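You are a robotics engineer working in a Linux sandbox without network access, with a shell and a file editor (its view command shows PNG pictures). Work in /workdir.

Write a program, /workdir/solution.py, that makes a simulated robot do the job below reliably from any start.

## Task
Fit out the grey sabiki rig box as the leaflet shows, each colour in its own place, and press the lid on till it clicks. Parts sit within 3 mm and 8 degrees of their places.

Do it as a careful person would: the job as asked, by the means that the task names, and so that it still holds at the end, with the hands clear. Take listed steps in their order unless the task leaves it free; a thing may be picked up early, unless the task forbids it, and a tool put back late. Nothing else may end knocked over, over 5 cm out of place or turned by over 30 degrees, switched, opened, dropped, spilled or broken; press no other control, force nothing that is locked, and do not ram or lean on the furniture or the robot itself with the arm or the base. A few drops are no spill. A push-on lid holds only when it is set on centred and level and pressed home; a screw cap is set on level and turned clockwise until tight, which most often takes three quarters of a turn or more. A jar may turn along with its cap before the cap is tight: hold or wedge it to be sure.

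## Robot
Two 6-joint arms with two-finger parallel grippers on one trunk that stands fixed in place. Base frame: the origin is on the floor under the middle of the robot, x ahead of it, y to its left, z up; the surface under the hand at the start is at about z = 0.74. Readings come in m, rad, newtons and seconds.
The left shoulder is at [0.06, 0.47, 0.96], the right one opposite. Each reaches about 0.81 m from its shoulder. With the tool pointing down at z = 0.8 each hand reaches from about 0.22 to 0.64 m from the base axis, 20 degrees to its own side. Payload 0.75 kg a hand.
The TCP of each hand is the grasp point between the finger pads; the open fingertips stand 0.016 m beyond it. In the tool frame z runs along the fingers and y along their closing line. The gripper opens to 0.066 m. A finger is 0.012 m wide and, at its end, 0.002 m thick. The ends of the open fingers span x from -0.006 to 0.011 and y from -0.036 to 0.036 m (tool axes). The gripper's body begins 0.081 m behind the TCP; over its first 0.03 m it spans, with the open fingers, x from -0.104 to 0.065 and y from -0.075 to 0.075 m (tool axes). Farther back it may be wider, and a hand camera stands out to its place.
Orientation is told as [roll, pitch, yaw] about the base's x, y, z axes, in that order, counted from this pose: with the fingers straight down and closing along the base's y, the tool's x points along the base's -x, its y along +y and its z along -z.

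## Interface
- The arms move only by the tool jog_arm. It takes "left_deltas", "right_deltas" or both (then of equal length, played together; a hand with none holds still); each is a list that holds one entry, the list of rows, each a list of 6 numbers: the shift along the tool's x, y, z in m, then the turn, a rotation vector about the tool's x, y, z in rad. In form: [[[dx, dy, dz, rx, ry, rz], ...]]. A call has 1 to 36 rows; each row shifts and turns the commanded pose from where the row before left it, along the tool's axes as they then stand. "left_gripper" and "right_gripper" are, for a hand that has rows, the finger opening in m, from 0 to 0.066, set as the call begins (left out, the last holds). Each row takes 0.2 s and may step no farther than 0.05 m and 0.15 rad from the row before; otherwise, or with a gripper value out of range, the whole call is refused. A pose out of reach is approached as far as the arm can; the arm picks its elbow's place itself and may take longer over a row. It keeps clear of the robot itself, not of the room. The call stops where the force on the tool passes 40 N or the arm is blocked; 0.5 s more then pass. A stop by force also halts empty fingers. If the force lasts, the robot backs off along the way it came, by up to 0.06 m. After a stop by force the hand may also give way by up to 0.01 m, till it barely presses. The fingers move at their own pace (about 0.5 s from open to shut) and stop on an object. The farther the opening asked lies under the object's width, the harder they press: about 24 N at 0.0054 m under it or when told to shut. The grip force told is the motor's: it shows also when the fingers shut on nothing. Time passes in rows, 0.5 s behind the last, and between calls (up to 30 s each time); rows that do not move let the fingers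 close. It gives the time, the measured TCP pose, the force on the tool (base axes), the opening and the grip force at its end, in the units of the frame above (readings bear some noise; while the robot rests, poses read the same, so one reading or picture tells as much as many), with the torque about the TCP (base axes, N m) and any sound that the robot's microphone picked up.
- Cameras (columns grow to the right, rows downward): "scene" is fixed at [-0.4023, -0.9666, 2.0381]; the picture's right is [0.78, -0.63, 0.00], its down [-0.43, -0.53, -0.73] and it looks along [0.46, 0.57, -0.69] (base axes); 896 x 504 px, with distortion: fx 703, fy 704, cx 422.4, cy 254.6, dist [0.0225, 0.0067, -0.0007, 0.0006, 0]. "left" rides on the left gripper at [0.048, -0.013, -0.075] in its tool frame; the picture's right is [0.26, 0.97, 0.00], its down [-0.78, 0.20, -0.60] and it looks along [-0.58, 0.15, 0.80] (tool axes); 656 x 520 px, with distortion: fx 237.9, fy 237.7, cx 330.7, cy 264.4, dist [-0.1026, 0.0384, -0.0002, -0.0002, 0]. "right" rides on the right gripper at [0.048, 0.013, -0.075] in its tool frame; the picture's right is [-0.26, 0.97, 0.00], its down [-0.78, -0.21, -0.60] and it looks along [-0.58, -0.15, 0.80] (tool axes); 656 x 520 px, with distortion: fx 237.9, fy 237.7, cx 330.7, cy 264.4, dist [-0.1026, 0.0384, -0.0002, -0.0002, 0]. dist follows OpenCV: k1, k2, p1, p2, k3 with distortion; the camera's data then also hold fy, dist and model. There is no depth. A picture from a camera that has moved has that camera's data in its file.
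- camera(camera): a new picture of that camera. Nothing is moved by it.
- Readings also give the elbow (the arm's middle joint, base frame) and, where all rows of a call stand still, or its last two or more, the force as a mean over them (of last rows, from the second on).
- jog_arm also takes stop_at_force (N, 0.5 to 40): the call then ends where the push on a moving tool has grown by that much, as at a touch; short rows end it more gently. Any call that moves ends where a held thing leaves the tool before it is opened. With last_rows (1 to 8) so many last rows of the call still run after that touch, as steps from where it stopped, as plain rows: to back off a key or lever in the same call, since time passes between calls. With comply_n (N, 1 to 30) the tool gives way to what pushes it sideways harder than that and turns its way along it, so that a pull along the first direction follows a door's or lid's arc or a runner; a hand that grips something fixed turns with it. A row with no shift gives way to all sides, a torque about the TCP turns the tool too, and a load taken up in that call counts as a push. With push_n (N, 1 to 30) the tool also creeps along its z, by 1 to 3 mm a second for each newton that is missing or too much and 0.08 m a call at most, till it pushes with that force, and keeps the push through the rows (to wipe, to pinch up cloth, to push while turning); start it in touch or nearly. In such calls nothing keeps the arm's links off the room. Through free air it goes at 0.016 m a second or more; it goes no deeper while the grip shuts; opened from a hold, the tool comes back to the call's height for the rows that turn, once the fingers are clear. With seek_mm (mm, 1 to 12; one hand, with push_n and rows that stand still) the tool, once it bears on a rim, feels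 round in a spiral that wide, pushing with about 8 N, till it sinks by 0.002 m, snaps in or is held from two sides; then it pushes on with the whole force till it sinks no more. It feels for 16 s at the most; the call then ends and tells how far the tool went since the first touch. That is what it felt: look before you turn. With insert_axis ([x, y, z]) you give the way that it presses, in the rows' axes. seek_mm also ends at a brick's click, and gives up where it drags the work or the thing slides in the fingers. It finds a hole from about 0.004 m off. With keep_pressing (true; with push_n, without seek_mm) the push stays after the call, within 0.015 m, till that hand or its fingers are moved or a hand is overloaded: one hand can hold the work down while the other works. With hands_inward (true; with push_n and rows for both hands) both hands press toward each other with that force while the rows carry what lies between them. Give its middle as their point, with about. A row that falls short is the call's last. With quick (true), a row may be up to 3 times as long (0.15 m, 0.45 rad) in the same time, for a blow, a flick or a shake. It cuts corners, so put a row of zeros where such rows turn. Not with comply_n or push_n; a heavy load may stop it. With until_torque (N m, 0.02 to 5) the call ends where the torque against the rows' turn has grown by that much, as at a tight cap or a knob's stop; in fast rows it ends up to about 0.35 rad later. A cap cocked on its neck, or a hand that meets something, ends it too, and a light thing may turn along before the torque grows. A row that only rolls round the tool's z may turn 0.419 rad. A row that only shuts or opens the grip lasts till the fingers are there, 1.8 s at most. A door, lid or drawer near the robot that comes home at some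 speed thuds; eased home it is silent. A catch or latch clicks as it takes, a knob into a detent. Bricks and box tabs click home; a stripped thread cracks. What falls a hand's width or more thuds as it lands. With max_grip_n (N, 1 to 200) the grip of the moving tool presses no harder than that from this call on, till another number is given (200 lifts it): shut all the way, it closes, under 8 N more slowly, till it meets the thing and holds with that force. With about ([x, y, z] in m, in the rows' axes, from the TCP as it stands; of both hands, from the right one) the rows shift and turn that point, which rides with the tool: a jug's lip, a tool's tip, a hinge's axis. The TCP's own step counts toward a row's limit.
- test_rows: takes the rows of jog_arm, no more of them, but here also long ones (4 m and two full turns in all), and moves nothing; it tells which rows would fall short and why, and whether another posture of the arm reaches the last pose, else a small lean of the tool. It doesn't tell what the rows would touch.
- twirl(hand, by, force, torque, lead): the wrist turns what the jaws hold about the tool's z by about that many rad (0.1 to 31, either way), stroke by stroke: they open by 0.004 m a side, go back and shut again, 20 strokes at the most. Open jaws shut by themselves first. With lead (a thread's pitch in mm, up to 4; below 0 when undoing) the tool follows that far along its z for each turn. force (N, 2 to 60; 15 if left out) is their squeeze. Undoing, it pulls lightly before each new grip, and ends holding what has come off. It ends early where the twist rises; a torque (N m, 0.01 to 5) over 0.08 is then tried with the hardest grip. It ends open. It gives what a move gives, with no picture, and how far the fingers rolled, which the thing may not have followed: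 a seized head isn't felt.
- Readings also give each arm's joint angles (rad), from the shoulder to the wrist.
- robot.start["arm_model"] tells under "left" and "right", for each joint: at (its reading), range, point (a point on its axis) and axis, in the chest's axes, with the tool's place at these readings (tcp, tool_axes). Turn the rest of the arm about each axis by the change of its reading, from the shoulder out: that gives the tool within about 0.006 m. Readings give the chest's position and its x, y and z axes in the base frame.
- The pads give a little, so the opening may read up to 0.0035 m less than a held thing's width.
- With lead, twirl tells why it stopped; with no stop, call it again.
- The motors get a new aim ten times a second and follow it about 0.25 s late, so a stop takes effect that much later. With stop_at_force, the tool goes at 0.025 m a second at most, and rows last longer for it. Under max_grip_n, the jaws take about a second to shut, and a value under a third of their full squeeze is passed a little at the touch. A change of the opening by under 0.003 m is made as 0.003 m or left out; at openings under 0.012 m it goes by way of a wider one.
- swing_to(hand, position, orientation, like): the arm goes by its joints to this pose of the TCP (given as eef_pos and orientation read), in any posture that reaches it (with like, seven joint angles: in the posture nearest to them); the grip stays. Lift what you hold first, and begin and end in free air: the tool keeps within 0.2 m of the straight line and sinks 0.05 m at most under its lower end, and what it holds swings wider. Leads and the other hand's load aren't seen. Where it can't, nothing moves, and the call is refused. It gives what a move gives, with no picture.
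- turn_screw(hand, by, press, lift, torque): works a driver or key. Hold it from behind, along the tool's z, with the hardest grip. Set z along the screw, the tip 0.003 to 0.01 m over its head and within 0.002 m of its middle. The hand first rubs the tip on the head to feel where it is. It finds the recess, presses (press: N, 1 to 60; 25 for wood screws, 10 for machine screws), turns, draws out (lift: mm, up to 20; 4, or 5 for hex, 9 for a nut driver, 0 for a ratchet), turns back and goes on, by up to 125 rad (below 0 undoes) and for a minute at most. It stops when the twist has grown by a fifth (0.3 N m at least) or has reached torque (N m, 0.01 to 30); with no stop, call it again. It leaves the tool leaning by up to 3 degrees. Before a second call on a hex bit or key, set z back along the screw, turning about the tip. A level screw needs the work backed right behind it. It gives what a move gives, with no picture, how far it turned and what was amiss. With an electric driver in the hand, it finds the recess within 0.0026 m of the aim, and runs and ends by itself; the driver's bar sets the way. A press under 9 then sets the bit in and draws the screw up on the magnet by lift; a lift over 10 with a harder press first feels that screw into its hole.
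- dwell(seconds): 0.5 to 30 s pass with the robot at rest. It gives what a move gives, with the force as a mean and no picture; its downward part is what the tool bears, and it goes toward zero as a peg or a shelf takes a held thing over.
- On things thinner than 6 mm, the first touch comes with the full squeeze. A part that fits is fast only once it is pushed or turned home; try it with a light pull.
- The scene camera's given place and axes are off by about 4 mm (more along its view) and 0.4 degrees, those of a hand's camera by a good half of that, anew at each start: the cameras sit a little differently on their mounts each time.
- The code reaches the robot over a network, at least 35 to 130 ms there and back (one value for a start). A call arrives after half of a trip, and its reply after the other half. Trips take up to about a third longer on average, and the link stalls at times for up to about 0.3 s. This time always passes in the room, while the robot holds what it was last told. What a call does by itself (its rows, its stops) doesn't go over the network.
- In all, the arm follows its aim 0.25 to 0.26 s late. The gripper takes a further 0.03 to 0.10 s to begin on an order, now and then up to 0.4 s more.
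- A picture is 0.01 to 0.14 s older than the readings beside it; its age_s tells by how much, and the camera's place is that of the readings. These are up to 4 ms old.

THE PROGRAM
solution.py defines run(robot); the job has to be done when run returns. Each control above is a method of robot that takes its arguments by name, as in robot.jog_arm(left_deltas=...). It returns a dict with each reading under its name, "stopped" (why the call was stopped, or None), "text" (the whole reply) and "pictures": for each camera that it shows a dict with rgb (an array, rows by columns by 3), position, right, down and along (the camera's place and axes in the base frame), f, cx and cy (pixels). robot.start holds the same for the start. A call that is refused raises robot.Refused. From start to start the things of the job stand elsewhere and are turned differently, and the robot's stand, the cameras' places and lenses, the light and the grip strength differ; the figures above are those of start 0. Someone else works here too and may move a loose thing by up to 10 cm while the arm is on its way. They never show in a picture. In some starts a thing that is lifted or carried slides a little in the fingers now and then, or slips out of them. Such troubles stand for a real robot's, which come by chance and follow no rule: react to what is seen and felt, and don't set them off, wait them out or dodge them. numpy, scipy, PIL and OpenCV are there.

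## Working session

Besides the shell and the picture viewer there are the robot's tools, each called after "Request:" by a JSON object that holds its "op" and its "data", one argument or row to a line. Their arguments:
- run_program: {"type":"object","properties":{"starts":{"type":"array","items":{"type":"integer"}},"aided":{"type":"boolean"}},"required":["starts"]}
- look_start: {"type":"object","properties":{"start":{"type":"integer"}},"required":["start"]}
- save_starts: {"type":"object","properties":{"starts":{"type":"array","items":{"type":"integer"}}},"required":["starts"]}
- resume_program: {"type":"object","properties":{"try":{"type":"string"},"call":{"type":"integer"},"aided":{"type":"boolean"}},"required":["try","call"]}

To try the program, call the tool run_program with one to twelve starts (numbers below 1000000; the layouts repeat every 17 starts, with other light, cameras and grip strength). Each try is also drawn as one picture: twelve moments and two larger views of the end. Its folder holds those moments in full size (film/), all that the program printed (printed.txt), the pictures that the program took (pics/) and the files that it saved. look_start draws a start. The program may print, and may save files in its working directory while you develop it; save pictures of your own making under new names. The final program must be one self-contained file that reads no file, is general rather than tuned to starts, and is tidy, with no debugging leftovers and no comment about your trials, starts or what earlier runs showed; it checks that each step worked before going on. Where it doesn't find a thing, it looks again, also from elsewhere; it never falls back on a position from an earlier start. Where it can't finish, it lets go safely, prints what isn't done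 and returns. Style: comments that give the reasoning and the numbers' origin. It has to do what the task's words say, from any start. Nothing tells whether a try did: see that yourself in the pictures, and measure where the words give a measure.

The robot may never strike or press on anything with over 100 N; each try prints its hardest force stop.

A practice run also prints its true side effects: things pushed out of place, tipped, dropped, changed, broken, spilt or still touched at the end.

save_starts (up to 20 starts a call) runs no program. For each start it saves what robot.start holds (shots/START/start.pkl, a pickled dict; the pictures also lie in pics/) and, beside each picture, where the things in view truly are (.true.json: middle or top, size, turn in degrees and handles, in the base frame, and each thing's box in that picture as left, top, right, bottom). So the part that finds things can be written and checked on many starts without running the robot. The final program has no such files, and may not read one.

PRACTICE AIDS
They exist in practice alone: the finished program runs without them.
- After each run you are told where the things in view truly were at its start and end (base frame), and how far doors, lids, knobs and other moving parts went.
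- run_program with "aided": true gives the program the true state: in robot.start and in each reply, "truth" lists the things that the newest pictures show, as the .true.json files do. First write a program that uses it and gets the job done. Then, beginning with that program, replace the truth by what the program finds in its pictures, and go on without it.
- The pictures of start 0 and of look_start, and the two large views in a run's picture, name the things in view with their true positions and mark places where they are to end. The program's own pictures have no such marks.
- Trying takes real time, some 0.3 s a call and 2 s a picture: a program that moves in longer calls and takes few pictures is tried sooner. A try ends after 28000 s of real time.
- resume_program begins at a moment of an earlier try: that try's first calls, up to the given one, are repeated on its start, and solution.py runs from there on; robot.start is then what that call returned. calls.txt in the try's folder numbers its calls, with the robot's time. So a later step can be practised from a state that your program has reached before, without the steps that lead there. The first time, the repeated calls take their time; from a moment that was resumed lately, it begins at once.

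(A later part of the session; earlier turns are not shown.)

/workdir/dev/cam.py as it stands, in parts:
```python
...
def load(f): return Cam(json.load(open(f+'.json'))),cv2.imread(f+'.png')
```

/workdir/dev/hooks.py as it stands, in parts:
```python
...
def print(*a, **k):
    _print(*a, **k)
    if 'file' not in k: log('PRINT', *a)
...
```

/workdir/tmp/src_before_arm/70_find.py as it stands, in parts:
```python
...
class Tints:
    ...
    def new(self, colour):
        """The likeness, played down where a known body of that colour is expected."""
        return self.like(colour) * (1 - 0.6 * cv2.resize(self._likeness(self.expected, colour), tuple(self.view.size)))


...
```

```bash
cd /workdir; grep -n "trial" src/*.py; grep -n "\bsamples\?\b\|\bcandidates\?\b" src/*.py dev/hooks.py | head; sed -n 1,60p solution.py
```

```text
src/20_vision.py:133:        """How much the picture at pixels (points x trials x 2) looks like each edge, from 0 to 1, and the raw slope."""
src/20_vision.py:176:    trials = RANDOM.normal(size=(int(np.clip(2 * sway @ sway, 900, 5000)), 6))
src/20_vision.py:177:    trials[0] = 0
src/20_vision.py:179:        places = pixels[:, None].astype(np.float32) + (moves @ trials.T.astype(np.float32)).transpose(0, 2, 1)
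src/20_vision.py:180:        score = edges.response(places, across, blur)[0].mean(0) - 0.004 * (trials ** 2).sum(1)
src/20_vision.py:181:        ranked = trials[np.argsort(-score)]
src/20_vision.py:183:        for trial in ranked[:200]:
src/20_vision.py:184:            if len(best) < 6 and all(np.linalg.norm((trial - b) * sway) > 1.5 * blur for b in best):
src/20_vision.py:185:                best.append(trial)
src/20_vision.py:188:        trials = (np.array(best)[:, None] + jitter).reshape(-1, 6)
src/80_bench.py:71:        trials = []
src/80_bench.py:78:            trials.append((match.score - toll * len(trials), match, calibration))
src/80_bench.py:81:        _, match, calibration = max(trials, key=lambda trial: trial[0])
src/80_bench.py:117:        trials = [(load.seat, (0.5, 0.3, 0.6), rocking)] + [(pose(slip) @ load.gripped, *rest) for slip, *rest in slips]
src/80_bench.py:119:        for number, (where, shift, angle) in enumerate(trials):
src/10_geom.py:187:        for solid, candidates in zip(shape.solids, near):
src/10_geom.py:188:            rows = np.flatnonzero(candidates)
src/20_vision.py:59:    """Bilinear samples of an image at pixel positions of any shape."""
src/70_find.py:29:    PITCH = 4       # px between the rays that sample the known bodies
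"""Fits out the sabiki rig box as its leaflet shows, and presses the lid on.

The arms' readings are degrees off, so every picture of a hand's camera is placed by the edges of the board and the
box in it, and each arm's calibration learns from that. Each part is then found, taken, seen in the fingers, set
into its place and seen to sit there, in the leaflet's order. A step that fails is looked into and tried anew.
"""
import copy
import functools
import itertools

import cv2
import numpy as np
from scipy.optimize import linear_sum_assignment
from scipy.spatial.transform import Rotation

# ------------------------------------------------------------------ poses
# Lengths are millimetres and poses are 4 x 4 matrices throughout.

X, Y, Z = np.eye(3)
DEG = np.pi / 180


def unit(v):
    v = np.asarray(v, float)
    return v / np.maximum(np.linalg.norm(v, axis=-1, keepdims=True), 1e-12)


def rotation(vector):
    angle = np.linalg.norm(vector)
    if angle < 1e-12:
        return np.eye(3)
    x, y, z = np.asarray(vector) / angle
    k = np.array([[0, -z, y], [z, 0, -x], [-y, x, 0]])
    return np.eye(3) + np.sin(angle) * k + (1 - np.cos(angle)) * k @ k


def rotvec(matrix):
    return Rotation.from_matrix(matrix[:3, :3]).as_rotvec()


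def pose(position=(0, 0, 0), axes=np.eye(3)):
    result = np.eye(4)
    result[:3, :3], result[:3, 3] = axes, position
    return result


def turn(vector):
    return pose(axes=rotation(vector))


def inverse(t):
    return pose(-t[:3, :3].T @ t[:3, 3], t[:3, :3].T)


def carry(t, points):
    return np.asarray(points, float) @ t[:3, :3].T + t[:3, 3]


def squared_up(axes):
    u, _, vt = np.linalg.svd(axes)
```

```bash
cd /workdir; sed -n 168,190p src/20_vision.py; sed -n 62,84p src/80_bench.py; sed -n 108,128p src/80_bench.py
```

```text
def rough_steps(edges, pivot, cov, blurs, keep):
    """The best few steps from a random search within the covariance, narrowed down blur by blur."""
    values, vectors = np.linalg.eigh(cov)
    root = vectors * np.sqrt(values.clip(0))
    pixels, slopes, across = edges.in_picture(np.eye(4), pivot)
    moves = (slopes @ root).astype(np.float32)
    sway = np.sqrt((moves ** 2).sum(1).mean(0)) + 1e-6          # px moved per standard deviation
    trials = RANDOM.normal(size=(int(np.clip(2 * sway @ sway, 900, 5000)), 6))
    trials[0] = 0
    for blur in blurs:
        places = pixels[:, None].astype(np.float32) + (moves @ trials.T.astype(np.float32)).transpose(0, 2, 1)
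        score = edges.response(places, across, blur)[0].mean(0) - 0.004 * (trials ** 2).sum(1)
        ranked = trials[np.argsort(-score)]
        best = []
        for trial in ranked[:200]:
            if len(best) < 6 and all(np.linalg.norm((trial - b) * sway) > 1.5 * blur for b in best):
                best.append(trial)
        jitter = RANDOM.normal(size=(len(best), 60, 6)) * np.minimum(0.6 * blur / sway, 0.6)
        jitter[:, 0] = 0
        trials = (np.array(best)[:, None] + jitter).reshape(-1, 6)
    return [root @ b for b in best[:keep]]

            arm.calibration = Calibration(arm.links, kit_in_base, arm.q)

    # -- looking

    def look(self, arm):
        """A picture of the hand's camera, placed by the kit in it. The arm's calibration learns from it."""
        view = self.picture(arm.side)
        # The first match is searched for widely, and all later ones build on it. So it has to be a good one.
        doubts, toll, least = ((0, 0.1, 0.4), 0.08, 0.3) if arm.calibration.learnt else ((0.5, 1, 1, 1.5, 1.5), 0, 0.42)
        trials = []
        for doubt in doubts:
            calibration = copy.copy(arm.calibration)
            calibration.loosen(doubt)
            tool = calibration.tool(arm.q)
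            view.pose = tool @ arm.mount
            match = fit_camera(view, [self.kit], self.around()[1:], tool, calibration.spread(arm.q), arm.carried(tool))
            trials.append((match.score - toll * len(trials), match, calibration))
            if match.score > 0.5:
                break
        _, match, calibration = max(trials, key=lambda trial: trial[0])
        if match.score > least:
            calibration.learn(arm.q, match)
            arm.calibration = calibration

        One camera can hardly tell how far a small part is. But the pads leave it free only in their own plane,
        so the likely slips are tried one by one: along the fingers, downward, round the pads, and any of these.
        """
        tool, load = arm.tool, arm.load
        down = unit(-tool[2, :3] * [1, 0, 1])
        slips = [(far * way, (0.5, 0.3, 2.5), 2) for way in [Z] + [down] * bool(down[2] < 0.97) for far in (-4, 4, 10)]
        slips += [(0 * Z, (0.8, 0.3, 1.5), 12), (6 * down, (0.8, 0.3, 3), 12), (4 * down, (4, 0.4, 5), 10)]
        rocking = min(1.2, 0.6 / load.part.shape.radius / DEG)      # a grip that holds lets no end move far
        trials = [(load.seat, (0.5, 0.3, 0.6), rocking)] + [(pose(slip) @ load.gripped, *rest) for slip, *rest in slips]
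        bar = load.part.least_score
        for number, (where, shift, angle) in enumerate(trials):
            body = Body(load.part.shape, tool @ where)
            cov = spread(shift, (0.7, angle, 0.7), tool, body.pose[:3, 3] - carry(tool, PAD))
            match = fit_body(view, body, self.around(), cov, arm.fingers(tool))
            found = inverse(tool) @ match.pose
            between_pads = number == 0 or abs(carry(found @ inverse(load.gripped), PAD)[1]) < 1.5
            if match.score > bar and match.count >= 12 and between_pads:
                load.pose, load.seat = found, found if number else load.seat
                bar = match.score + (0.04 if number else margin)
            if bar > 0.8:
```

```bash
cd /workdir; sed -i 's/\btrials\b/draws/g; s/\btrial\b/draw/g' src/20_vision.py; sed -i '62,84{s/\btrials\b/fits/g; s/lambda trial: trial\[0\]/lambda entry: entry[0]/}; 108,128s/\btrials\b/guesses/g' src/80_bench.py; grep -n "trial\|\bdraws\?\b" src/*.py | cut -c1-150; python3 dev/build.py dev && (timeout 500 python3 dev/fake.py 5 2>&1 | tail -1); grep -c Traceback tmp/fake/log.txt; python3 dev/build.py; awk 'length>130' solution.py; md5sum solution.py; rm -rf tmp/src_044; cp -r src tmp/src_044; cp solution.py tmp/solution_clean_044.py
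```

```text
src/20_vision.py:133:        """How much the picture at pixels (points x draws x 2) looks like each edge, from 0 to 1, and the raw slope."""
src/20_vision.py:176:    draws = RANDOM.normal(size=(int(np.clip(2 * sway @ sway, 900, 5000)), 6))
src/20_vision.py:177:    draws[0] = 0
src/20_vision.py:179:        places = pixels[:, None].astype(np.float32) + (moves @ draws.T.astype(np.float32)).transpose(0, 2, 1)
src/20_vision.py:180:        score = edges.response(places, across, blur)[0].mean(0) - 0.004 * (draws ** 2).sum(1)
src/20_vision.py:181:        ranked = draws[np.argsort(-score)]
src/20_vision.py:183:        for draw in ranked[:200]:
src/20_vision.py:184:            if len(best) < 6 and all(np.linalg.norm((draw - b) * sway) > 1.5 * blur for b in best):
src/20_vision.py:185:                best.append(draw)
src/20_vision.py:188:        draws = (np.array(best)[:, None] + jitter).reshape(-1, 6)
2600 lines
Not done: the lid's click
0
2466 lines
1870345b60381bea9fcb72b7ffffe421  solution.py
```

Request:
{"op": "run_program", "data": {
  "starts": [260,261,262,263,264,265,266,267,268,269,270,271]
}}

```text
start 260: the program ran to its end; ended at 761 s after 328 calls; force stops 0; side effects: none; picture: runs/044_start260/film.png
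truly, at the start (base frame, m): sinker rack middle [0.34, 0.085, 0.773], turned -90.0 degrees; thinnest pencil sinker middle [0.325, 0.24, 0.783], turned -90.0 degrees; thin pencil sinker middle [0.325, 0.32, 0.783], turned -90.0 degrees; thick pencil sinker middle [0.325, 0.2, 0.783], turned -90.0 degrees; thickest pencil sinker middle [0.325, 0.28, 0.783], turned -90.0 degrees; long divider middle [0.56, -0.24, 0.774], turned -90.0 degrees; short divider middle [0.34, -0.01, 0.775], turned -90.0 degrees; short divider middle [0.34, -0.055, 0.775], turned -90.0 degrees; green bead tube middle [0.58, -0.009, 0.781], turned -176.0 degrees; pink bead tube middle [0.392, -0.046, 0.781], turned -4.0 degrees; snap carton middle [0.353, -0.179, 0.782], turned -116.0 degrees; red rig winder middle [0.465, 0.229, 0.784], turned 0.0 degrees; orange rig winder middle [0.465, 0.331, 0.784], turned 0.0 degrees; yellow rig winder middle [0.465, 0.161, 0.784], turned 0.0 degrees; green rig winder middle [0.465, 0.297, 0.784], turned 0.0 degrees; teal rig winder middle [0.465, 0.365, 0.784], turned 0.0 degrees
truly, at the end (base frame, m): sinker rack middle [0.448, 0.069, 0.777], turned -90.0 degrees; thinnest pencil sinker middle [0.448, 0.104, 0.792], turned -91.0 degrees; thin pencil sinker middle [0.447, 0.082, 0.792], turned -91.0 degrees; thick pencil sinker middle [0.448, 0.059, 0.792], turned -87.0 degrees; thickest pencil sinker middle [0.448, 0.038, 0.792], turned -90.0 degrees; long divider middle [0.469, 0.011, 0.778], turned -90.0 degrees; short divider middle [0.448, 0.016, 0.779], turned -90.0 degrees; short divider middle [0.448, -0.06, 0.779], turned -90.0 degrees; green bead tube middle [0.448, -0.005, 0.785], turned -117.0 degrees; pink bead tube middle [0.448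, -0.038, 0.785], turned 1.0 degrees; snap carton middle [0.447, -0.079, 0.786], turned -90.0 degrees; red rig winder middle [0.501, 0.101, 0.789], turned -180.0 degrees; orange rig winder middle [0.497, 0.072, 0.788], turned -1.0 degrees; yellow rig winder middle [0.497, 0.041, 0.789], turned 0.0 degrees; green rig winder middle [0.498, 0.011, 0.789], turned -1.0 degrees; teal rig winder middle [0.499, -0.019, 0.789], turned 0.0 degrees
The box is fitted out and shut.

start 261: the program ran to its end; ended at 778 s after 333 calls; force stops 0; side effects: none; picture: runs/044_start261/film.png
truly, at the start (base frame, m): sinker rack middle [0.351, 0.075, 0.773], turned -95.0 degrees; thinnest pencil sinker middle [0.325, 0.24, 0.783], turned -90.0 degrees; thin pencil sinker middle [0.325, 0.32, 0.783], turned -90.0 degrees; thick pencil sinker middle [0.325, 0.2, 0.783], turned -90.0 degrees; thickest pencil sinker middle [0.325, 0.28, 0.783], turned -90.0 degrees; long divider middle [0.56, -0.24, 0.774], turned -90.0 degrees; short divider middle [0.34, -0.01, 0.775], turned -90.0 degrees; short divider middle [0.34, -0.055, 0.775], turned -90.0 degrees; green bead tube middle [0.606, -0.225, 0.763], turned 88.0 degrees; pink bead tube middle [0.358, -0.081, 0.781], turned 178.0 degrees; snap carton middle [0.368, -0.203, 0.782], turned -64.0 degrees; red rig winder middle [0.465, 0.229, 0.784], turned 0.0 degrees; orange rig winder middle [0.465, 0.331, 0.784], turned 0.0 degrees; yellow rig winder middle [0.465, 0.161, 0.784], turned 0.0 degrees; green rig winder middle [0.465, 0.297, 0.784], turned 0.0 degrees; teal rig winder middle [0.465, 0.365, 0.784], turned 0.0 degrees
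truly, at the end (base frame, m): sinker rack middle [0.447, 0.068, 0.777], turned -90.0 degrees; thinnest pencil sinker middle [0.447, 0.103, 0.792], turned -90.0 degrees; thin pencil sinker middle [0.447, 0.081, 0.792], turned -91.0 degrees; thick pencil sinker middle [0.447, 0.059, 0.792], turned -90.0 degrees; thickest pencil sinker middle [0.447, 0.037, 0.792], turned -91.0 degrees; long divider middle [0.468, 0.011, 0.778], turned -90.0 degrees; short divider middle [0.447, 0.017, 0.779], turned -90.0 degrees; short divider middle [0.448, -0.061, 0.779], turned -90.0 degrees; green bead tube middle [0.448, -0.005, 0.785], turned 117.0 degrees; pink bead tube middle [0.448, -0.038, 0.785], turned -168.0 degrees; snap carton middle [0.447, -0.079, 0.786], turned -89.0 degrees; red rig winder middle [0.498, 0.101, 0.789], turned -180.0 degrees; orange rig winder middle [0.497, 0.071, 0.789], turned -180.0 degrees; yellow rig winder middle [0.498, 0.04, 0.789], turned -179.0 degrees; green rig winder middle [0.498, 0.01, 0.789], turned -180.0 degrees; teal rig winder middle [0.499, -0.02, 0.789], turned 0.0 degrees
The box is fitted out and shut.

start 262: the program ran to its end; ended at 797 s after 336 calls; force stops 0; side effects: none; picture: runs/044_start262/film.png
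truly, at the start (base frame, m): sinker rack middle [0.388, 0.02, 0.773], turned 92.0 degrees; thinnest pencil sinker middle [0.325, 0.24, 0.783], turned -90.0 degrees; thin pencil sinker middle [0.325, 0.32, 0.783], turned -90.0 degrees; thick pencil sinker middle [0.325, 0.2, 0.783], turned -90.0 degrees; thickest pencil sinker middle [0.325, 0.28, 0.783], turned -90.0 degrees; long divider middle [0.56, -0.24, 0.774], turned -90.0 degrees; short divider middle [0.34, -0.01, 0.775], turned -90.0 degrees; short divider middle [0.34, -0.055, 0.775], turned -90.0 degrees; green bead tube middle [0.317, -0.097, 0.781], turned -87.0 degrees; pink bead tube middle [0.357, -0.115, 0.781], turned -143.0 degrees; snap carton middle [0.351, -0.248, 0.782], turned -155.0 degrees; red rig winder middle [0.465, 0.229, 0.784], turned 0.0 degrees; orange rig winder middle [0.465, 0.331, 0.784], turned 0.0 degrees; yellow rig winder middle [0.465, 0.161, 0.784], turned 0.0 degrees; green rig winder middle [0.465, 0.297, 0.784], turned 0.0 degrees; teal rig winder middle [0.465, 0.365, 0.784], turned 0.0 degrees
truly, at the end (base frame, m): sinker rack middle [0.448, 0.069, 0.777], turned -90.0 degrees; thinnest pencil sinker middle [0.448, 0.103, 0.792], turned -92.0 degrees; thin pencil sinker middle [0.447, 0.081, 0.792], turned -92.0 degrees; thick pencil sinker middle [0.447, 0.06, 0.792], turned -91.0 degrees; thickest pencil sinker middle [0.447, 0.038, 0.792], turned -90.0 degrees; long divider middle [0.469, 0.012, 0.778], turned -90.0 degrees; short divider middle [0.448, 0.017, 0.779], turned -90.0 degrees; short divider middle [0.448, -0.06, 0.779], turned -90.0 degrees; green bead tube middle [0.448, -0.005, 0.785], turned 108.0 degrees; pink bead tube middle [0.448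, -0.038, 0.785], turned -128.0 degrees; snap carton middle [0.448, -0.079, 0.786], turned -90.0 degrees; red rig winder middle [0.5, 0.101, 0.789], turned -180.0 degrees; orange rig winder middle [0.497, 0.071, 0.788], turned -1.0 degrees; yellow rig winder middle [0.497, 0.041, 0.788], turned -1.0 degrees; green rig winder middle [0.498, 0.011, 0.789], turned -179.0 degrees; teal rig winder middle [0.5, -0.019, 0.789], turned 0.0 degrees
The box is fitted out and shut.

start 263: the program ran to its end; ended at 744 s after 322 calls; force stops 0; side effects: none; picture: runs/044_start263/film.png
truly, at the start (base frame, m): sinker rack middle [0.34, 0.135, 0.773], turned -90.0 degrees; thinnest pencil sinker middle [0.325, 0.29, 0.783], turned -90.0 degrees; thin pencil sinker middle [0.325, 0.37, 0.783], turned -90.0 degrees; thick pencil sinker middle [0.325, 0.25, 0.783], turned -90.0 degrees; thickest pencil sinker middle [0.325, 0.33, 0.783], turned -90.0 degrees; long divider middle [0.56, -0.19, 0.774], turned -90.0 degrees; short divider middle [0.34, 0.04, 0.775], turned -90.0 degrees; short divider middle [0.34, -0.005, 0.775], turned -90.0 degrees; green bead tube middle [0.324, -0.128, 0.781], turned 10.0 degrees; pink bead tube middle [0.564, 0.101, 0.781], turned 34.0 degrees; snap carton middle [0.331, -0.083, 0.782], turned -105.0 degrees; red rig winder middle [0.465, 0.279, 0.784], turned 0.0 degrees; orange rig winder middle [0.465, 0.381, 0.784], turned 0.0 degrees; yellow rig winder middle [0.465, 0.211, 0.784], turned 0.0 degrees; green rig winder middle [0.465, 0.347, 0.784], turned 0.0 degrees; teal rig winder middle [0.465, 0.415, 0.784], turned 0.0 degrees
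truly, at the end (base frame, m): sinker rack middle [0.448, 0.118, 0.777], turned -90.0 degrees; thinnest pencil sinker middle [0.447, 0.153, 0.792], turned -91.0 degrees; thin pencil sinker middle [0.447, 0.131, 0.792], turned -92.0 degrees; thick pencil sinker middle [0.447, 0.109, 0.792], turned -88.0 degrees; thickest pencil sinker middle [0.447, 0.087, 0.792], turned -93.0 degrees; long divider middle [0.468, 0.061, 0.778], turned -90.0 degrees; short divider middle [0.448, 0.066, 0.779], turned -90.0 degrees; short divider middle [0.448, -0.011, 0.779], turned -89.0 degrees; green bead tube middle [0.448, 0.044, 0.785], turned -18.0 degrees; pink bead tube middle [0.448, 0.011, 0.785], turned 21.0 degrees; snap carton middle [0.448, -0.03, 0.786], turned -90.0 degrees; red rig winder middle [0.498, 0.15, 0.789], turned -180.0 degrees; orange rig winder middle [0.496, 0.12, 0.788], turned -2.0 degrees; yellow rig winder middle [0.498, 0.09, 0.789], turned 180.0 degrees; green rig winder middle [0.497, 0.061, 0.788], turned -2.0 degrees; teal rig winder middle [0.497, 0.03, 0.789], turned 180.0 degrees
snap carton: it slipped out of the fingers
The box is fitted out and shut.

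start 264: the program ran to its end; ended at 1050 s after 455 calls; force stops 0; side effects: none; picture: runs/044_start264/film.png
truly, at the start (base frame, m): sinker rack middle [0.38, 0.062, 0.773], turned -78.0 degrees; thinnest pencil sinker middle [0.325, 0.24, 0.783], turned -90.0 degrees; thin pencil sinker middle [0.325, 0.32, 0.783], turned -90.0 degrees; thick pencil sinker middle [0.325, 0.2, 0.783], turned -90.0 degrees; thickest pencil sinker middle [0.325, 0.28, 0.783], turned -90.0 degrees; long divider middle [0.56, -0.24, 0.774], turned -90.0 degrees; short divider middle [0.34, -0.01, 0.775], turned -90.0 degrees; short divider middle [0.34, -0.055, 0.775], turned -90.0 degrees; green bead tube middle [0.35, -0.153, 0.781], turned 69.0 degrees; pink bead tube middle [0.376, -0.22, 0.781], turned 177.0 degrees; snap carton middle [0.385, -0.03, 0.782], turned -2.0 degrees; red rig winder middle [0.465, 0.229, 0.784], turned 0.0 degrees; orange rig winder middle [0.465, 0.331, 0.784], turned 0.0 degrees; yellow rig winder middle [0.465, 0.161, 0.784], turned 0.0 degrees; green rig winder middle [0.465, 0.297, 0.784], turned 0.0 degrees; teal rig winder middle [0.465, 0.365, 0.784], turned 0.0 degrees
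truly, at the end (base frame, m): sinker rack middle [0.448, 0.069, 0.777], turned -90.0 degrees; thinnest pencil sinker middle [0.448, 0.104, 0.792], turned -88.0 degrees; thin pencil sinker middle [0.448, 0.082, 0.792], turned -91.0 degrees; thick pencil sinker middle [0.448, 0.06, 0.792], turned -92.0 degrees; thickest pencil sinker middle [0.448, 0.037, 0.792], turned -93.0 degrees; long divider middle [0.469, 0.011, 0.778], turned -90.0 degrees; short divider middle [0.448, 0.016, 0.779], turned -90.0 degrees; short divider middle [0.448, -0.06, 0.779], turned -90.0 degrees; green bead tube middle [0.448, -0.005, 0.785], turned -85.0 degrees; pink bead tube middle [0.448, -0.037, 0.785], turned -152.0 degrees; snap carton middle [0.449, -0.079, 0.786], turned -90.0 degrees; red rig winder middle [0.497, 0.102, 0.788], turned -1.0 degrees; orange rig winder middle [0.497, 0.071, 0.788], turned -1.0 degrees; yellow rig winder middle [0.499, 0.042, 0.789], turned 180.0 degrees; green rig winder middle [0.499, 0.011, 0.789], turned -179.0 degrees; teal rig winder middle [0.499, -0.019, 0.789], turned 0.0 degrees
The box is fitted out and shut.

start 265: the program ran to its end; ended at 938 s after 431 calls; force stops 0; side effects: none; picture: runs/044_start265/film.png
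truly, at the start (base frame, m): sinker rack middle [0.322, 0.134, 0.773], turned 46.0 degrees; thinnest pencil sinker middle [0.325, 0.29, 0.783], turned -90.0 degrees; thin pencil sinker middle [0.325, 0.37, 0.783], turned -90.0 degrees; thick pencil sinker middle [0.325, 0.25, 0.783], turned -90.0 degrees; thickest pencil sinker middle [0.325, 0.33, 0.783], turned -90.0 degrees; long divider middle [0.56, -0.19, 0.774], turned -90.0 degrees; short divider middle [0.34, 0.04, 0.775], turned -90.0 degrees; short divider middle [0.34, -0.005, 0.775], turned -90.0 degrees; green bead tube middle [0.602, -0.208, 0.763], turned 2.0 degrees; pink bead tube middle [0.395, 0.009, 0.781], turned 103.0 degrees; snap carton middle [0.343, -0.116, 0.782], turned 159.0 degrees; red rig winder middle [0.465, 0.279, 0.784], turned 0.0 degrees; orange rig winder middle [0.465, 0.381, 0.784], turned 0.0 degrees; yellow rig winder middle [0.465, 0.211, 0.784], turned 0.0 degrees; green rig winder middle [0.465, 0.347, 0.784], turned 0.0 degrees; teal rig winder middle [0.465, 0.415, 0.784], turned 0.0 degrees
truly, at the end (base frame, m): sinker rack middle [0.449, 0.118, 0.777], turned -90.0 degrees; thinnest pencil sinker middle [0.449, 0.152, 0.792], turned -90.0 degrees; thin pencil sinker middle [0.449, 0.13, 0.792], turned -90.0 degrees; thick pencil sinker middle [0.449, 0.108, 0.792], turned -92.0 degrees; thickest pencil sinker middle [0.449, 0.086, 0.792], turned -91.0 degrees; long divider middle [0.469, 0.06, 0.778], turned -90.0 degrees; short divider middle [0.449, 0.066, 0.779], turned -90.0 degrees; short divider middle [0.449, -0.011, 0.779], turned -90.0 degrees; green bead tube middle [0.449, 0.044, 0.785], turned 5.0 degrees; pink bead tube middle [0.449, 0.011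, 0.785], turned 95.0 degrees; snap carton middle [0.449, -0.031, 0.786], turned -90.0 degrees; red rig winder middle [0.498, 0.15, 0.789], turned -179.0 degrees; orange rig winder middle [0.501, 0.12, 0.789], turned 180.0 degrees; yellow rig winder middle [0.5, 0.09, 0.789], turned 180.0 degrees; green rig winder middle [0.498, 0.059, 0.789], turned -180.0 degrees; teal rig winder middle [0.499, 0.03, 0.789], turned -77.0 degrees
The box is fitted out and shut.

start 266: the program ran to its end; ended at 706 s after 317 calls; force stops 0; side effects: none; picture: runs/044_start266/film.png
truly, at the start (base frame, m): sinker rack middle [0.319, 0.053, 0.773], turned 6.0 degrees; thinnest pencil sinker middle [0.325, 0.24, 0.783], turned -90.0 degrees; thin pencil sinker middle [0.325, 0.32, 0.783], turned -90.0 degrees; thick pencil sinker middle [0.325, 0.2, 0.783], turned -90.0 degrees; thickest pencil sinker middle [0.325, 0.28, 0.783], turned -90.0 degrees; long divider middle [0.56, -0.24, 0.774], turned -90.0 degrees; short divider middle [0.34, -0.01, 0.775], turned -90.0 degrees; short divider middle [0.34, -0.055, 0.775], turned -90.0 degrees; green bead tube middle [0.335, -0.19, 0.781], turned -90.0 degrees; pink bead tube middle [0.352, -0.087, 0.781], turned -23.0 degrees; snap carton middle [0.352, -0.253, 0.782], turned -58.0 degrees; red rig winder middle [0.465, 0.229, 0.784], turned 0.0 degrees; orange rig winder middle [0.465, 0.331, 0.784], turned 0.0 degrees; yellow rig winder middle [0.465, 0.161, 0.784], turned 0.0 degrees; green rig winder middle [0.465, 0.297, 0.784], turned 0.0 degrees; teal rig winder middle [0.465, 0.365, 0.784], turned 0.0 degrees
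truly, at the end (base frame, m): sinker rack middle [0.449, 0.069, 0.777], turned -90.0 degrees; thinnest pencil sinker middle [0.449, 0.103, 0.792], turned -90.0 degrees; thin pencil sinker middle [0.448, 0.081, 0.792], turned -90.0 degrees; thick pencil sinker middle [0.449, 0.059, 0.792], turned -90.0 degrees; thickest pencil sinker middle [0.449, 0.037, 0.792], turned -90.0 degrees; long divider middle [0.469, 0.011, 0.778], turned -90.0 degrees; short divider middle [0.449, 0.017, 0.779], turned -90.0 degrees; short divider middle [0.449, -0.06, 0.779], turned -90.0 degrees; green bead tube middle [0.449, -0.005, 0.785], turned 105.0 degrees; pink bead tube middle [0.449, -0.039, 0.785], turned -6.0 degrees; snap carton middle [0.448, -0.08, 0.786], turned -90.0 degrees; red rig winder middle [0.499, 0.1, 0.789], turned 0.0 degrees; orange rig winder middle [0.498, 0.07, 0.789], turned -179.0 degrees; yellow rig winder middle [0.499, 0.041, 0.789], turned 0.0 degrees; green rig winder middle [0.499, 0.011, 0.789], turned 0.0 degrees; teal rig winder middle [0.502, -0.019, 0.789], turned 0.0 degrees
The box is fitted out and shut.

start 267: the program ran to its end; ended at 890 s after 372 calls; force stops 0; side effects: none; picture: runs/044_start267/film.png
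truly, at the start (base frame, m): sinker rack middle [0.381, 0.059, 0.773], turned -68.0 degrees; thinnest pencil sinker middle [0.325, 0.24, 0.783], turned -90.0 degrees; thin pencil sinker middle [0.325, 0.32, 0.783], turned -90.0 degrees; thick pencil sinker middle [0.325, 0.2, 0.783], turned -90.0 degrees; thickest pencil sinker middle [0.325, 0.28, 0.783], turned -90.0 degrees; long divider middle [0.56, -0.24, 0.774], turned -90.0 degrees; short divider middle [0.34, -0.01, 0.775], turned -90.0 degrees; short divider middle [0.34, -0.055, 0.775], turned -90.0 degrees; green bead tube middle [0.353, -0.224, 0.781], turned 72.0 degrees; pink bead tube middle [0.372, -0.124, 0.781], turned -136.0 degrees; snap carton middle [0.567, -0.047, 0.782], turned -13.0 degrees; red rig winder middle [0.465, 0.229, 0.784], turned 0.0 degrees; orange rig winder middle [0.465, 0.331, 0.784], turned 0.0 degrees; yellow rig winder middle [0.465, 0.161, 0.784], turned 0.0 degrees; green rig winder middle [0.465, 0.297, 0.784], turned 0.0 degrees; teal rig winder middle [0.465, 0.365, 0.784], turned 0.0 degrees
truly, at the end (base frame, m): sinker rack middle [0.447, 0.068, 0.777], turned -90.0 degrees; thinnest pencil sinker middle [0.447, 0.103, 0.792], turned -90.0 degrees; thin pencil sinker middle [0.447, 0.081, 0.792], turned -90.0 degrees; thick pencil sinker middle [0.447, 0.059, 0.792], turned -91.0 degrees; thickest pencil sinker middle [0.448, 0.037, 0.792], turned -90.0 degrees; long divider middle [0.468, 0.011, 0.778], turned -90.0 degrees; short divider middle [0.447, 0.015, 0.779], turned -90.0 degrees; short divider middle [0.448, -0.061, 0.779], turned -90.0 degrees; green bead tube middle [0.448, -0.005, 0.785], turned 87.0 degrees; pink bead tube middle [0.448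, -0.038, 0.785], turned -121.0 degrees; snap carton middle [0.447, -0.079, 0.786], turned -90.0 degrees; red rig winder middle [0.497, 0.101, 0.789], turned -178.0 degrees; orange rig winder middle [0.498, 0.07, 0.789], turned -179.0 degrees; yellow rig winder middle [0.497, 0.04, 0.789], turned 180.0 degrees; green rig winder middle [0.5, 0.011, 0.789], turned -180.0 degrees; teal rig winder middle [0.498, -0.02, 0.789], turned 0.0 degrees
The box is fitted out and shut.

start 268: the program ran to its end; ended at 809 s after 345 calls; force stops 0; side effects: none; picture: runs/044_start268/film.png
truly, at the start (base frame, m): sinker rack middle [0.34, 0.085, 0.773], turned -90.0 degrees; thinnest pencil sinker middle [0.325, 0.24, 0.783], turned -90.0 degrees; thin pencil sinker middle [0.325, 0.32, 0.783], turned -90.0 degrees; thick pencil sinker middle [0.325, 0.2, 0.783], turned -90.0 degrees; thickest pencil sinker middle [0.325, 0.28, 0.783], turned -90.0 degrees; long divider middle [0.56, -0.24, 0.774], turned -90.0 degrees; short divider middle [0.34, -0.01, 0.775], turned -90.0 degrees; short divider middle [0.34, -0.055, 0.775], turned -90.0 degrees; green bead tube middle [0.364, -0.159, 0.781], turned 25.0 degrees; pink bead tube middle [0.388, 0.063, 0.781], turned -6.0 degrees; snap carton middle [0.365, -0.268, 0.782], turned 59.0 degrees; red rig winder middle [0.465, 0.229, 0.784], turned 0.0 degrees; orange rig winder middle [0.465, 0.331, 0.784], turned 0.0 degrees; yellow rig winder middle [0.465, 0.161, 0.784], turned 0.0 degrees; green rig winder middle [0.465, 0.297, 0.784], turned 0.0 degrees; teal rig winder middle [0.465, 0.365, 0.784], turned 0.0 degrees
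truly, at the end (base frame, m): sinker rack middle [0.447, 0.069, 0.777], turned -90.0 degrees; thinnest pencil sinker middle [0.447, 0.103, 0.792], turned -90.0 degrees; thin pencil sinker middle [0.447, 0.081, 0.792], turned -93.0 degrees; thick pencil sinker middle [0.448, 0.059, 0.792], turned -90.0 degrees; thickest pencil sinker middle [0.448, 0.037, 0.792], turned -90.0 degrees; long divider middle [0.468, 0.011, 0.778], turned -90.0 degrees; short divider middle [0.447, 0.017, 0.779], turned -90.0 degrees; short divider middle [0.448, -0.06, 0.779], turned -90.0 degrees; green bead tube middle [0.448, -0.005, 0.785], turned -103.0 degrees; pink bead tube middle [0.447, -0.038, 0.785], turned 21.0 degrees; snap carton middle [0.447, -0.079, 0.786], turned 90.0 degrees; red rig winder middle [0.498, 0.1, 0.789], turned -1.0 degrees; orange rig winder middle [0.498, 0.07, 0.789], turned -1.0 degrees; yellow rig winder middle [0.496, 0.041, 0.788], turned -1.0 degrees; green rig winder middle [0.498, 0.01, 0.789], turned -1.0 degrees; teal rig winder middle [0.498, -0.02, 0.789], turned 0.0 degrees
The box is fitted out and shut.

start 269: the program ran to its end; ended at 738 s after 320 calls; force stops 0; side effects: none; picture: runs/044_start269/film.png
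truly, at the start (base frame, m): sinker rack middle [0.34, 0.085, 0.773], turned -90.0 degrees; thinnest pencil sinker middle [0.325, 0.24, 0.783], turned -90.0 degrees; thin pencil sinker middle [0.325, 0.32, 0.783], turned -90.0 degrees; thick pencil sinker middle [0.325, 0.2, 0.783], turned -90.0 degrees; thickest pencil sinker middle [0.325, 0.28, 0.783], turned -90.0 degrees; long divider middle [0.56, -0.24, 0.774], turned -90.0 degrees; short divider middle [0.34, -0.01, 0.775], turned -90.0 degrees; short divider middle [0.34, -0.055, 0.775], turned -90.0 degrees; green bead tube middle [0.335, -0.133, 0.781], turned 31.0 degrees; pink bead tube middle [0.384, 0.087, 0.781], turned 61.0 degrees; snap carton middle [0.341, -0.087, 0.782], turned 94.0 degrees; red rig winder middle [0.465, 0.229, 0.784], turned 0.0 degrees; orange rig winder middle [0.465, 0.331, 0.784], turned 0.0 degrees; yellow rig winder middle [0.465, 0.161, 0.784], turned 0.0 degrees; green rig winder middle [0.465, 0.297, 0.784], turned 0.0 degrees; teal rig winder middle [0.465, 0.365, 0.784], turned 0.0 degrees
truly, at the end (base frame, m): sinker rack middle [0.447, 0.069, 0.777], turned -90.0 degrees; thinnest pencil sinker middle [0.447, 0.104, 0.792], turned -90.0 degrees; thin pencil sinker middle [0.447, 0.081, 0.792], turned -93.0 degrees; thick pencil sinker middle [0.447, 0.06, 0.792], turned -91.0 degrees; thickest pencil sinker middle [0.447, 0.038, 0.792], turned -90.0 degrees; long divider middle [0.468, 0.011, 0.778], turned -90.0 degrees; short divider middle [0.447, 0.016, 0.779], turned -90.0 degrees; short divider middle [0.447, -0.06, 0.779], turned -90.0 degrees; green bead tube middle [0.448, -0.005, 0.785], turned -135.0 degrees; pink bead tube middle [0.447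, -0.037, 0.785], turned -59.0 degrees; snap carton middle [0.447, -0.079, 0.786], turned 91.0 degrees; red rig winder middle [0.495, 0.101, 0.788], turned -1.0 degrees; orange rig winder middle [0.497, 0.071, 0.789], turned -180.0 degrees; yellow rig winder middle [0.498, 0.041, 0.789], turned -179.0 degrees; green rig winder middle [0.498, 0.011, 0.789], turned -180.0 degrees; teal rig winder middle [0.498, -0.019, 0.789], turned 0.0 degrees
The box is fitted out and shut.

start 270: the program ran to its end; ended at 892 s after 375 calls; force stops 0; side effects: none; picture: runs/044_start270/film.png
truly, at the start (base frame, m): sinker rack middle [0.39, 0.135, 0.773], turned -90.0 degrees; thinnest pencil sinker middle [0.375, 0.29, 0.783], turned -90.0 degrees; thin pencil sinker middle [0.375, 0.37, 0.783], turned -90.0 degrees; thick pencil sinker middle [0.375, 0.25, 0.783], turned -90.0 degrees; thickest pencil sinker middle [0.375, 0.33, 0.783], turned -90.0 degrees; long divider middle [0.61, -0.19, 0.774], turned -90.0 degrees; short divider middle [0.39, 0.04, 0.775], turned -90.0 degrees; short divider middle [0.39, -0.005, 0.775], turned -90.0 degrees; green bead tube middle [0.419, -0.093, 0.781], turned -19.0 degrees; pink bead tube middle [0.447, 0.073, 0.781], turned 91.0 degrees; snap carton middle [0.418, -0.145, 0.782], turned -167.0 degrees; red rig winder middle [0.515, 0.279, 0.784], turned 0.0 degrees; orange rig winder middle [0.515, 0.381, 0.784], turned 0.0 degrees; yellow rig winder middle [0.515, 0.211, 0.784], turned 0.0 degrees; green rig winder middle [0.515, 0.347, 0.784], turned 0.0 degrees; teal rig winder middle [0.515, 0.415, 0.784], turned 0.0 degrees
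truly, at the end (base frame, m): sinker rack middle [0.498, 0.118, 0.777], turned -90.0 degrees; thinnest pencil sinker middle [0.498, 0.152, 0.792], turned -89.0 degrees; thin pencil sinker middle [0.498, 0.13, 0.792], turned -89.0 degrees; thick pencil sinker middle [0.498, 0.108, 0.792], turned -89.0 degrees; thickest pencil sinker middle [0.498, 0.086, 0.792], turned -90.0 degrees; long divider middle [0.519, 0.061, 0.778], turned -90.0 degrees; short divider middle [0.498, 0.066, 0.779], turned -90.0 degrees; short divider middle [0.499, -0.011, 0.779], turned -90.0 degrees; green bead tube middle [0.499, 0.044, 0.785], turned -33.0 degrees; pink bead tube middle [0.499, 0.011, 0.785], turned -25.0 degrees; snap carton middle [0.498, -0.029, 0.786], turned 91.0 degrees; red rig winder middle [0.547, 0.151, 0.788], turned -1.0 degrees; orange rig winder middle [0.548, 0.12, 0.789], turned -180.0 degrees; yellow rig winder middle [0.548, 0.09, 0.789], turned -180.0 degrees; green rig winder middle [0.548, 0.06, 0.789], turned -180.0 degrees; teal rig winder middle [0.548, 0.03, 0.789], turned 0.0 degrees
The box is fitted out and shut.

start 271: the program ran to its end; ended at 744 s after 325 calls; force stops 0; side effects: none; picture: runs/044_start271/film.png
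truly, at the start (base frame, m): sinker rack middle [0.34, 0.085, 0.773], turned -90.0 degrees; thinnest pencil sinker middle [0.325, 0.24, 0.783], turned -90.0 degrees; thin pencil sinker middle [0.325, 0.32, 0.783], turned -90.0 degrees; thick pencil sinker middle [0.325, 0.2, 0.783], turned -90.0 degrees; thickest pencil sinker middle [0.325, 0.28, 0.783], turned -90.0 degrees; long divider middle [0.56, -0.24, 0.774], turned -90.0 degrees; short divider middle [0.34, -0.01, 0.775], turned -90.0 degrees; short divider middle [0.34, -0.055, 0.775], turned -90.0 degrees; green bead tube middle [0.616, -0.144, 0.751], turned 100.0 degrees; pink bead tube middle [0.358, -0.108, 0.781], turned 129.0 degrees; snap carton middle [0.356, -0.222, 0.782], turned -123.0 degrees; red rig winder middle [0.465, 0.229, 0.784], turned 0.0 degrees; orange rig winder middle [0.465, 0.331, 0.784], turned 0.0 degrees; yellow rig winder middle [0.465, 0.161, 0.784], turned 0.0 degrees; green rig winder middle [0.465, 0.297, 0.784], turned 0.0 degrees; teal rig winder middle [0.465, 0.365, 0.784], turned 0.0 degrees
truly, at the end (base frame, m): sinker rack middle [0.447, 0.068, 0.777], turned -90.0 degrees; thinnest pencil sinker middle [0.447, 0.103, 0.792], turned -91.0 degrees; thin pencil sinker middle [0.448, 0.08, 0.792], turned -91.0 degrees; thick pencil sinker middle [0.447, 0.059, 0.792], turned -90.0 degrees; thickest pencil sinker middle [0.447, 0.037, 0.792], turned -90.0 degrees; long divider middle [0.468, 0.01, 0.778], turned -90.0 degrees; short divider middle [0.448, 0.016, 0.779], turned -90.0 degrees; short divider middle [0.448, -0.061, 0.779], turned -90.0 degrees; green bead tube middle [0.448, -0.006, 0.785], turned 108.0 degrees; pink bead tube middle [0.448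, -0.039, 0.785], turned 141.0 degrees; snap carton middle [0.447, -0.08, 0.786], turned -90.0 degrees; red rig winder middle [0.497, 0.101, 0.789], turned 180.0 degrees; orange rig winder middle [0.499, 0.07, 0.789], turned -180.0 degrees; yellow rig winder middle [0.498, 0.04, 0.789], turned -180.0 degrees; green rig winder middle [0.497, 0.01, 0.789], turned 0.0 degrees; teal rig winder middle [0.498, -0.02, 0.789], turned -1.0 degrees
green bead tube: it does not go in as it is held
The box is fitted out and shut.
```

```bash
cd /workdir; md5sum solution.py runs/044_start260/solution.py; ls runs/044_start260 ; ls runs/044_start260/pics | tail -4; tail -5 runs/044_start260/calls.txt | cut -c1-300; grep -c -i "snap\|click" runs/044_*/calls.txt; python3 -c "
from PIL import Image
print(Image.open('runs/044_start260/film.png').size)"
```

```text
1870345b60381bea9fcb72b7ffffe421  solution.py
1870345b60381bea9fcb72b7ffffe421  runs/044_start260/solution.py
calls.txt
film
film.png
pics
printed.txt
solution.py
368_right.json
368_right.png
371_right.json
371_right.png
324 747.5 s jog_arm
325 750.7 s jog_arm
326 753.0 s jog_arm
327 755.4 s jog_arm
328 761.4 s jog_arm
runs/044_start260/calls.txt:0
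runs/044_start261/calls.txt:0
runs/044_start262/calls.txt:0
runs/044_start263/calls.txt:0
runs/044_start264/calls.txt:0
runs/044_start265/calls.txt:0
runs/044_start266/calls.txt:0
runs/044_start267/calls.txt:0
runs/044_start268/calls.txt:0
runs/044_start269/calls.txt:0
runs/044_start270/calls.txt:0
runs/044_start271/calls.txt:0
(1280, 1000)
```

View /workdir/runs/044_start265/film.png

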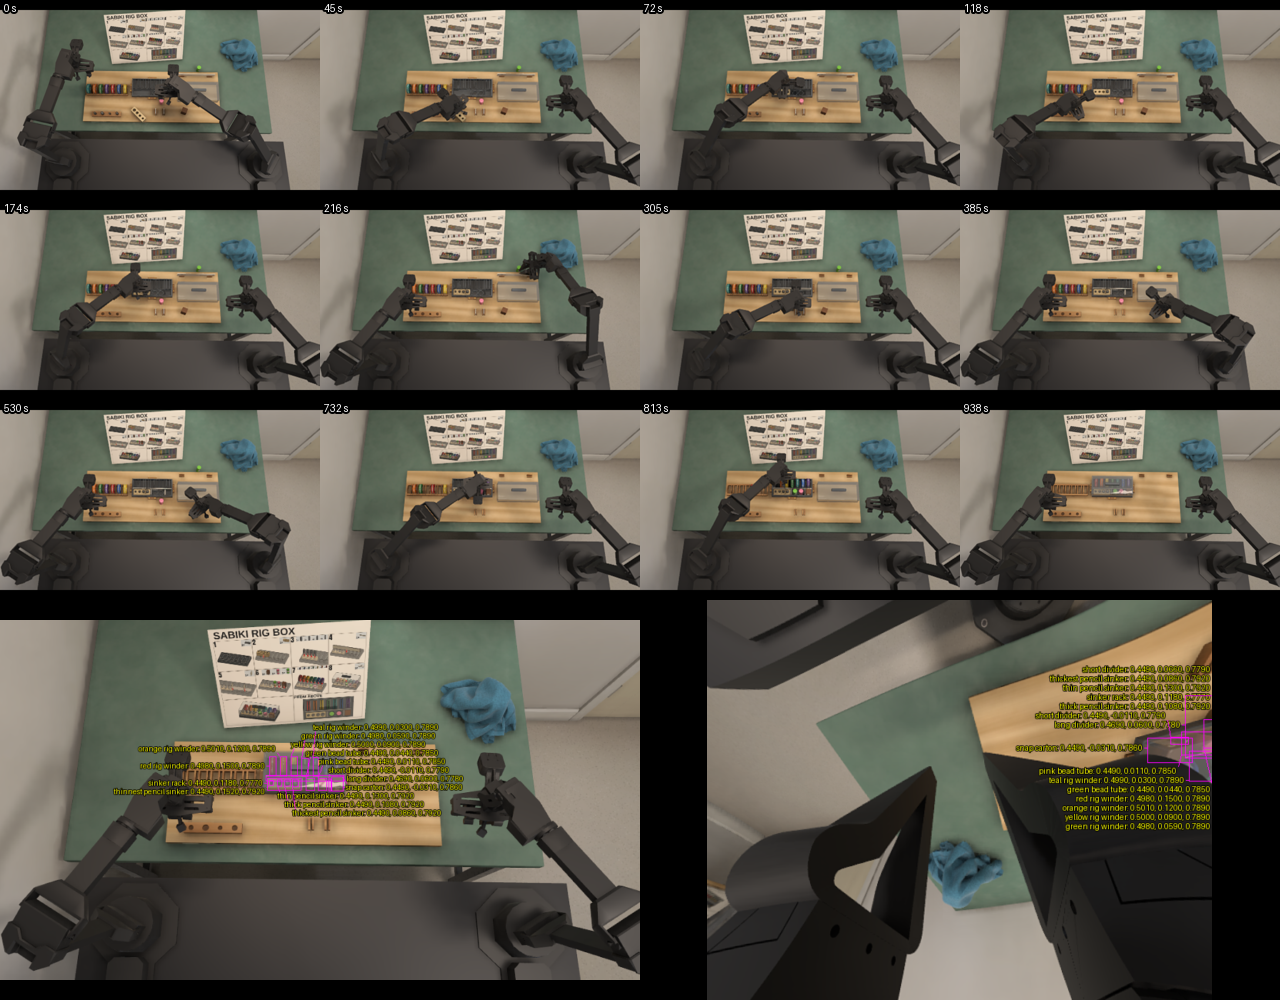

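```bash
cd /workdir; cat > tmp/m.py <<'EOF'
import glob, json, sys, numpy as np
from PIL import Image, ImageDraw
run=sys.argv[1]
rows=[]
for d in sorted(glob.glob(f'runs/{run}_start*')):
    s=int(d.split('start')[1]); L=s%17
    o=np.array([480,10,758.])+{0:(0,-50,0),1:(0,50,0),8:(0,50,0),10:(0,50,0),15:(50,50,0)}.get(L,(0,0,0))
    pics=[p for p in sorted(glob.glob(d+'/pics/*.png')) if 'scene' not in p]
    info=[]
    for p in pics[-14:]:
        j=json.load(open(p[:-4]+'.json')); info.append((p,1000*np.array(j['position'])-o,j))
    # the middle one of the three views of the full box: camera high over the box
    hi=[i for i,(p,c,j) in enumerate(info) if c[2]>170 and abs(c[1])<45 and i<len(info)-3]
    tiles=[]
    for i in (hi[-1], len(info)-1):
        p,c,j=info[i]; im=Image.open(p).convert('RGB')
        v=np.array([0,0,25.])-c; x=j['cx']+j['f']*(v@j['right'])/(v@j['along']); y=j['cy']+j['f']*(v@j['down'])/(v@j['along'])
        t=im.crop((int(x-190),int(y-125),int(x+190),int(y+125))); t=t.point(lambda q: 255*(q/255)**0.75); ImageDraw.Draw(t).text((3,3),f"{s} {p.split('/')[-1]}",fill=(255,255,0)); tiles.append(t)
    rows.append(tiles)
W,H=380,250
sheet=Image.new('RGB',(4*W,((len(rows)+1)//2)*H))
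for n,t in enumerate(rows):
    for k in (0,1): sheet.paste(t[k],((n%2*2+k)*W,n//2*H))
sheet.save('tmp/a.png')
EOF
python3 tmp/m.py 044
```

```text
(no output)
```

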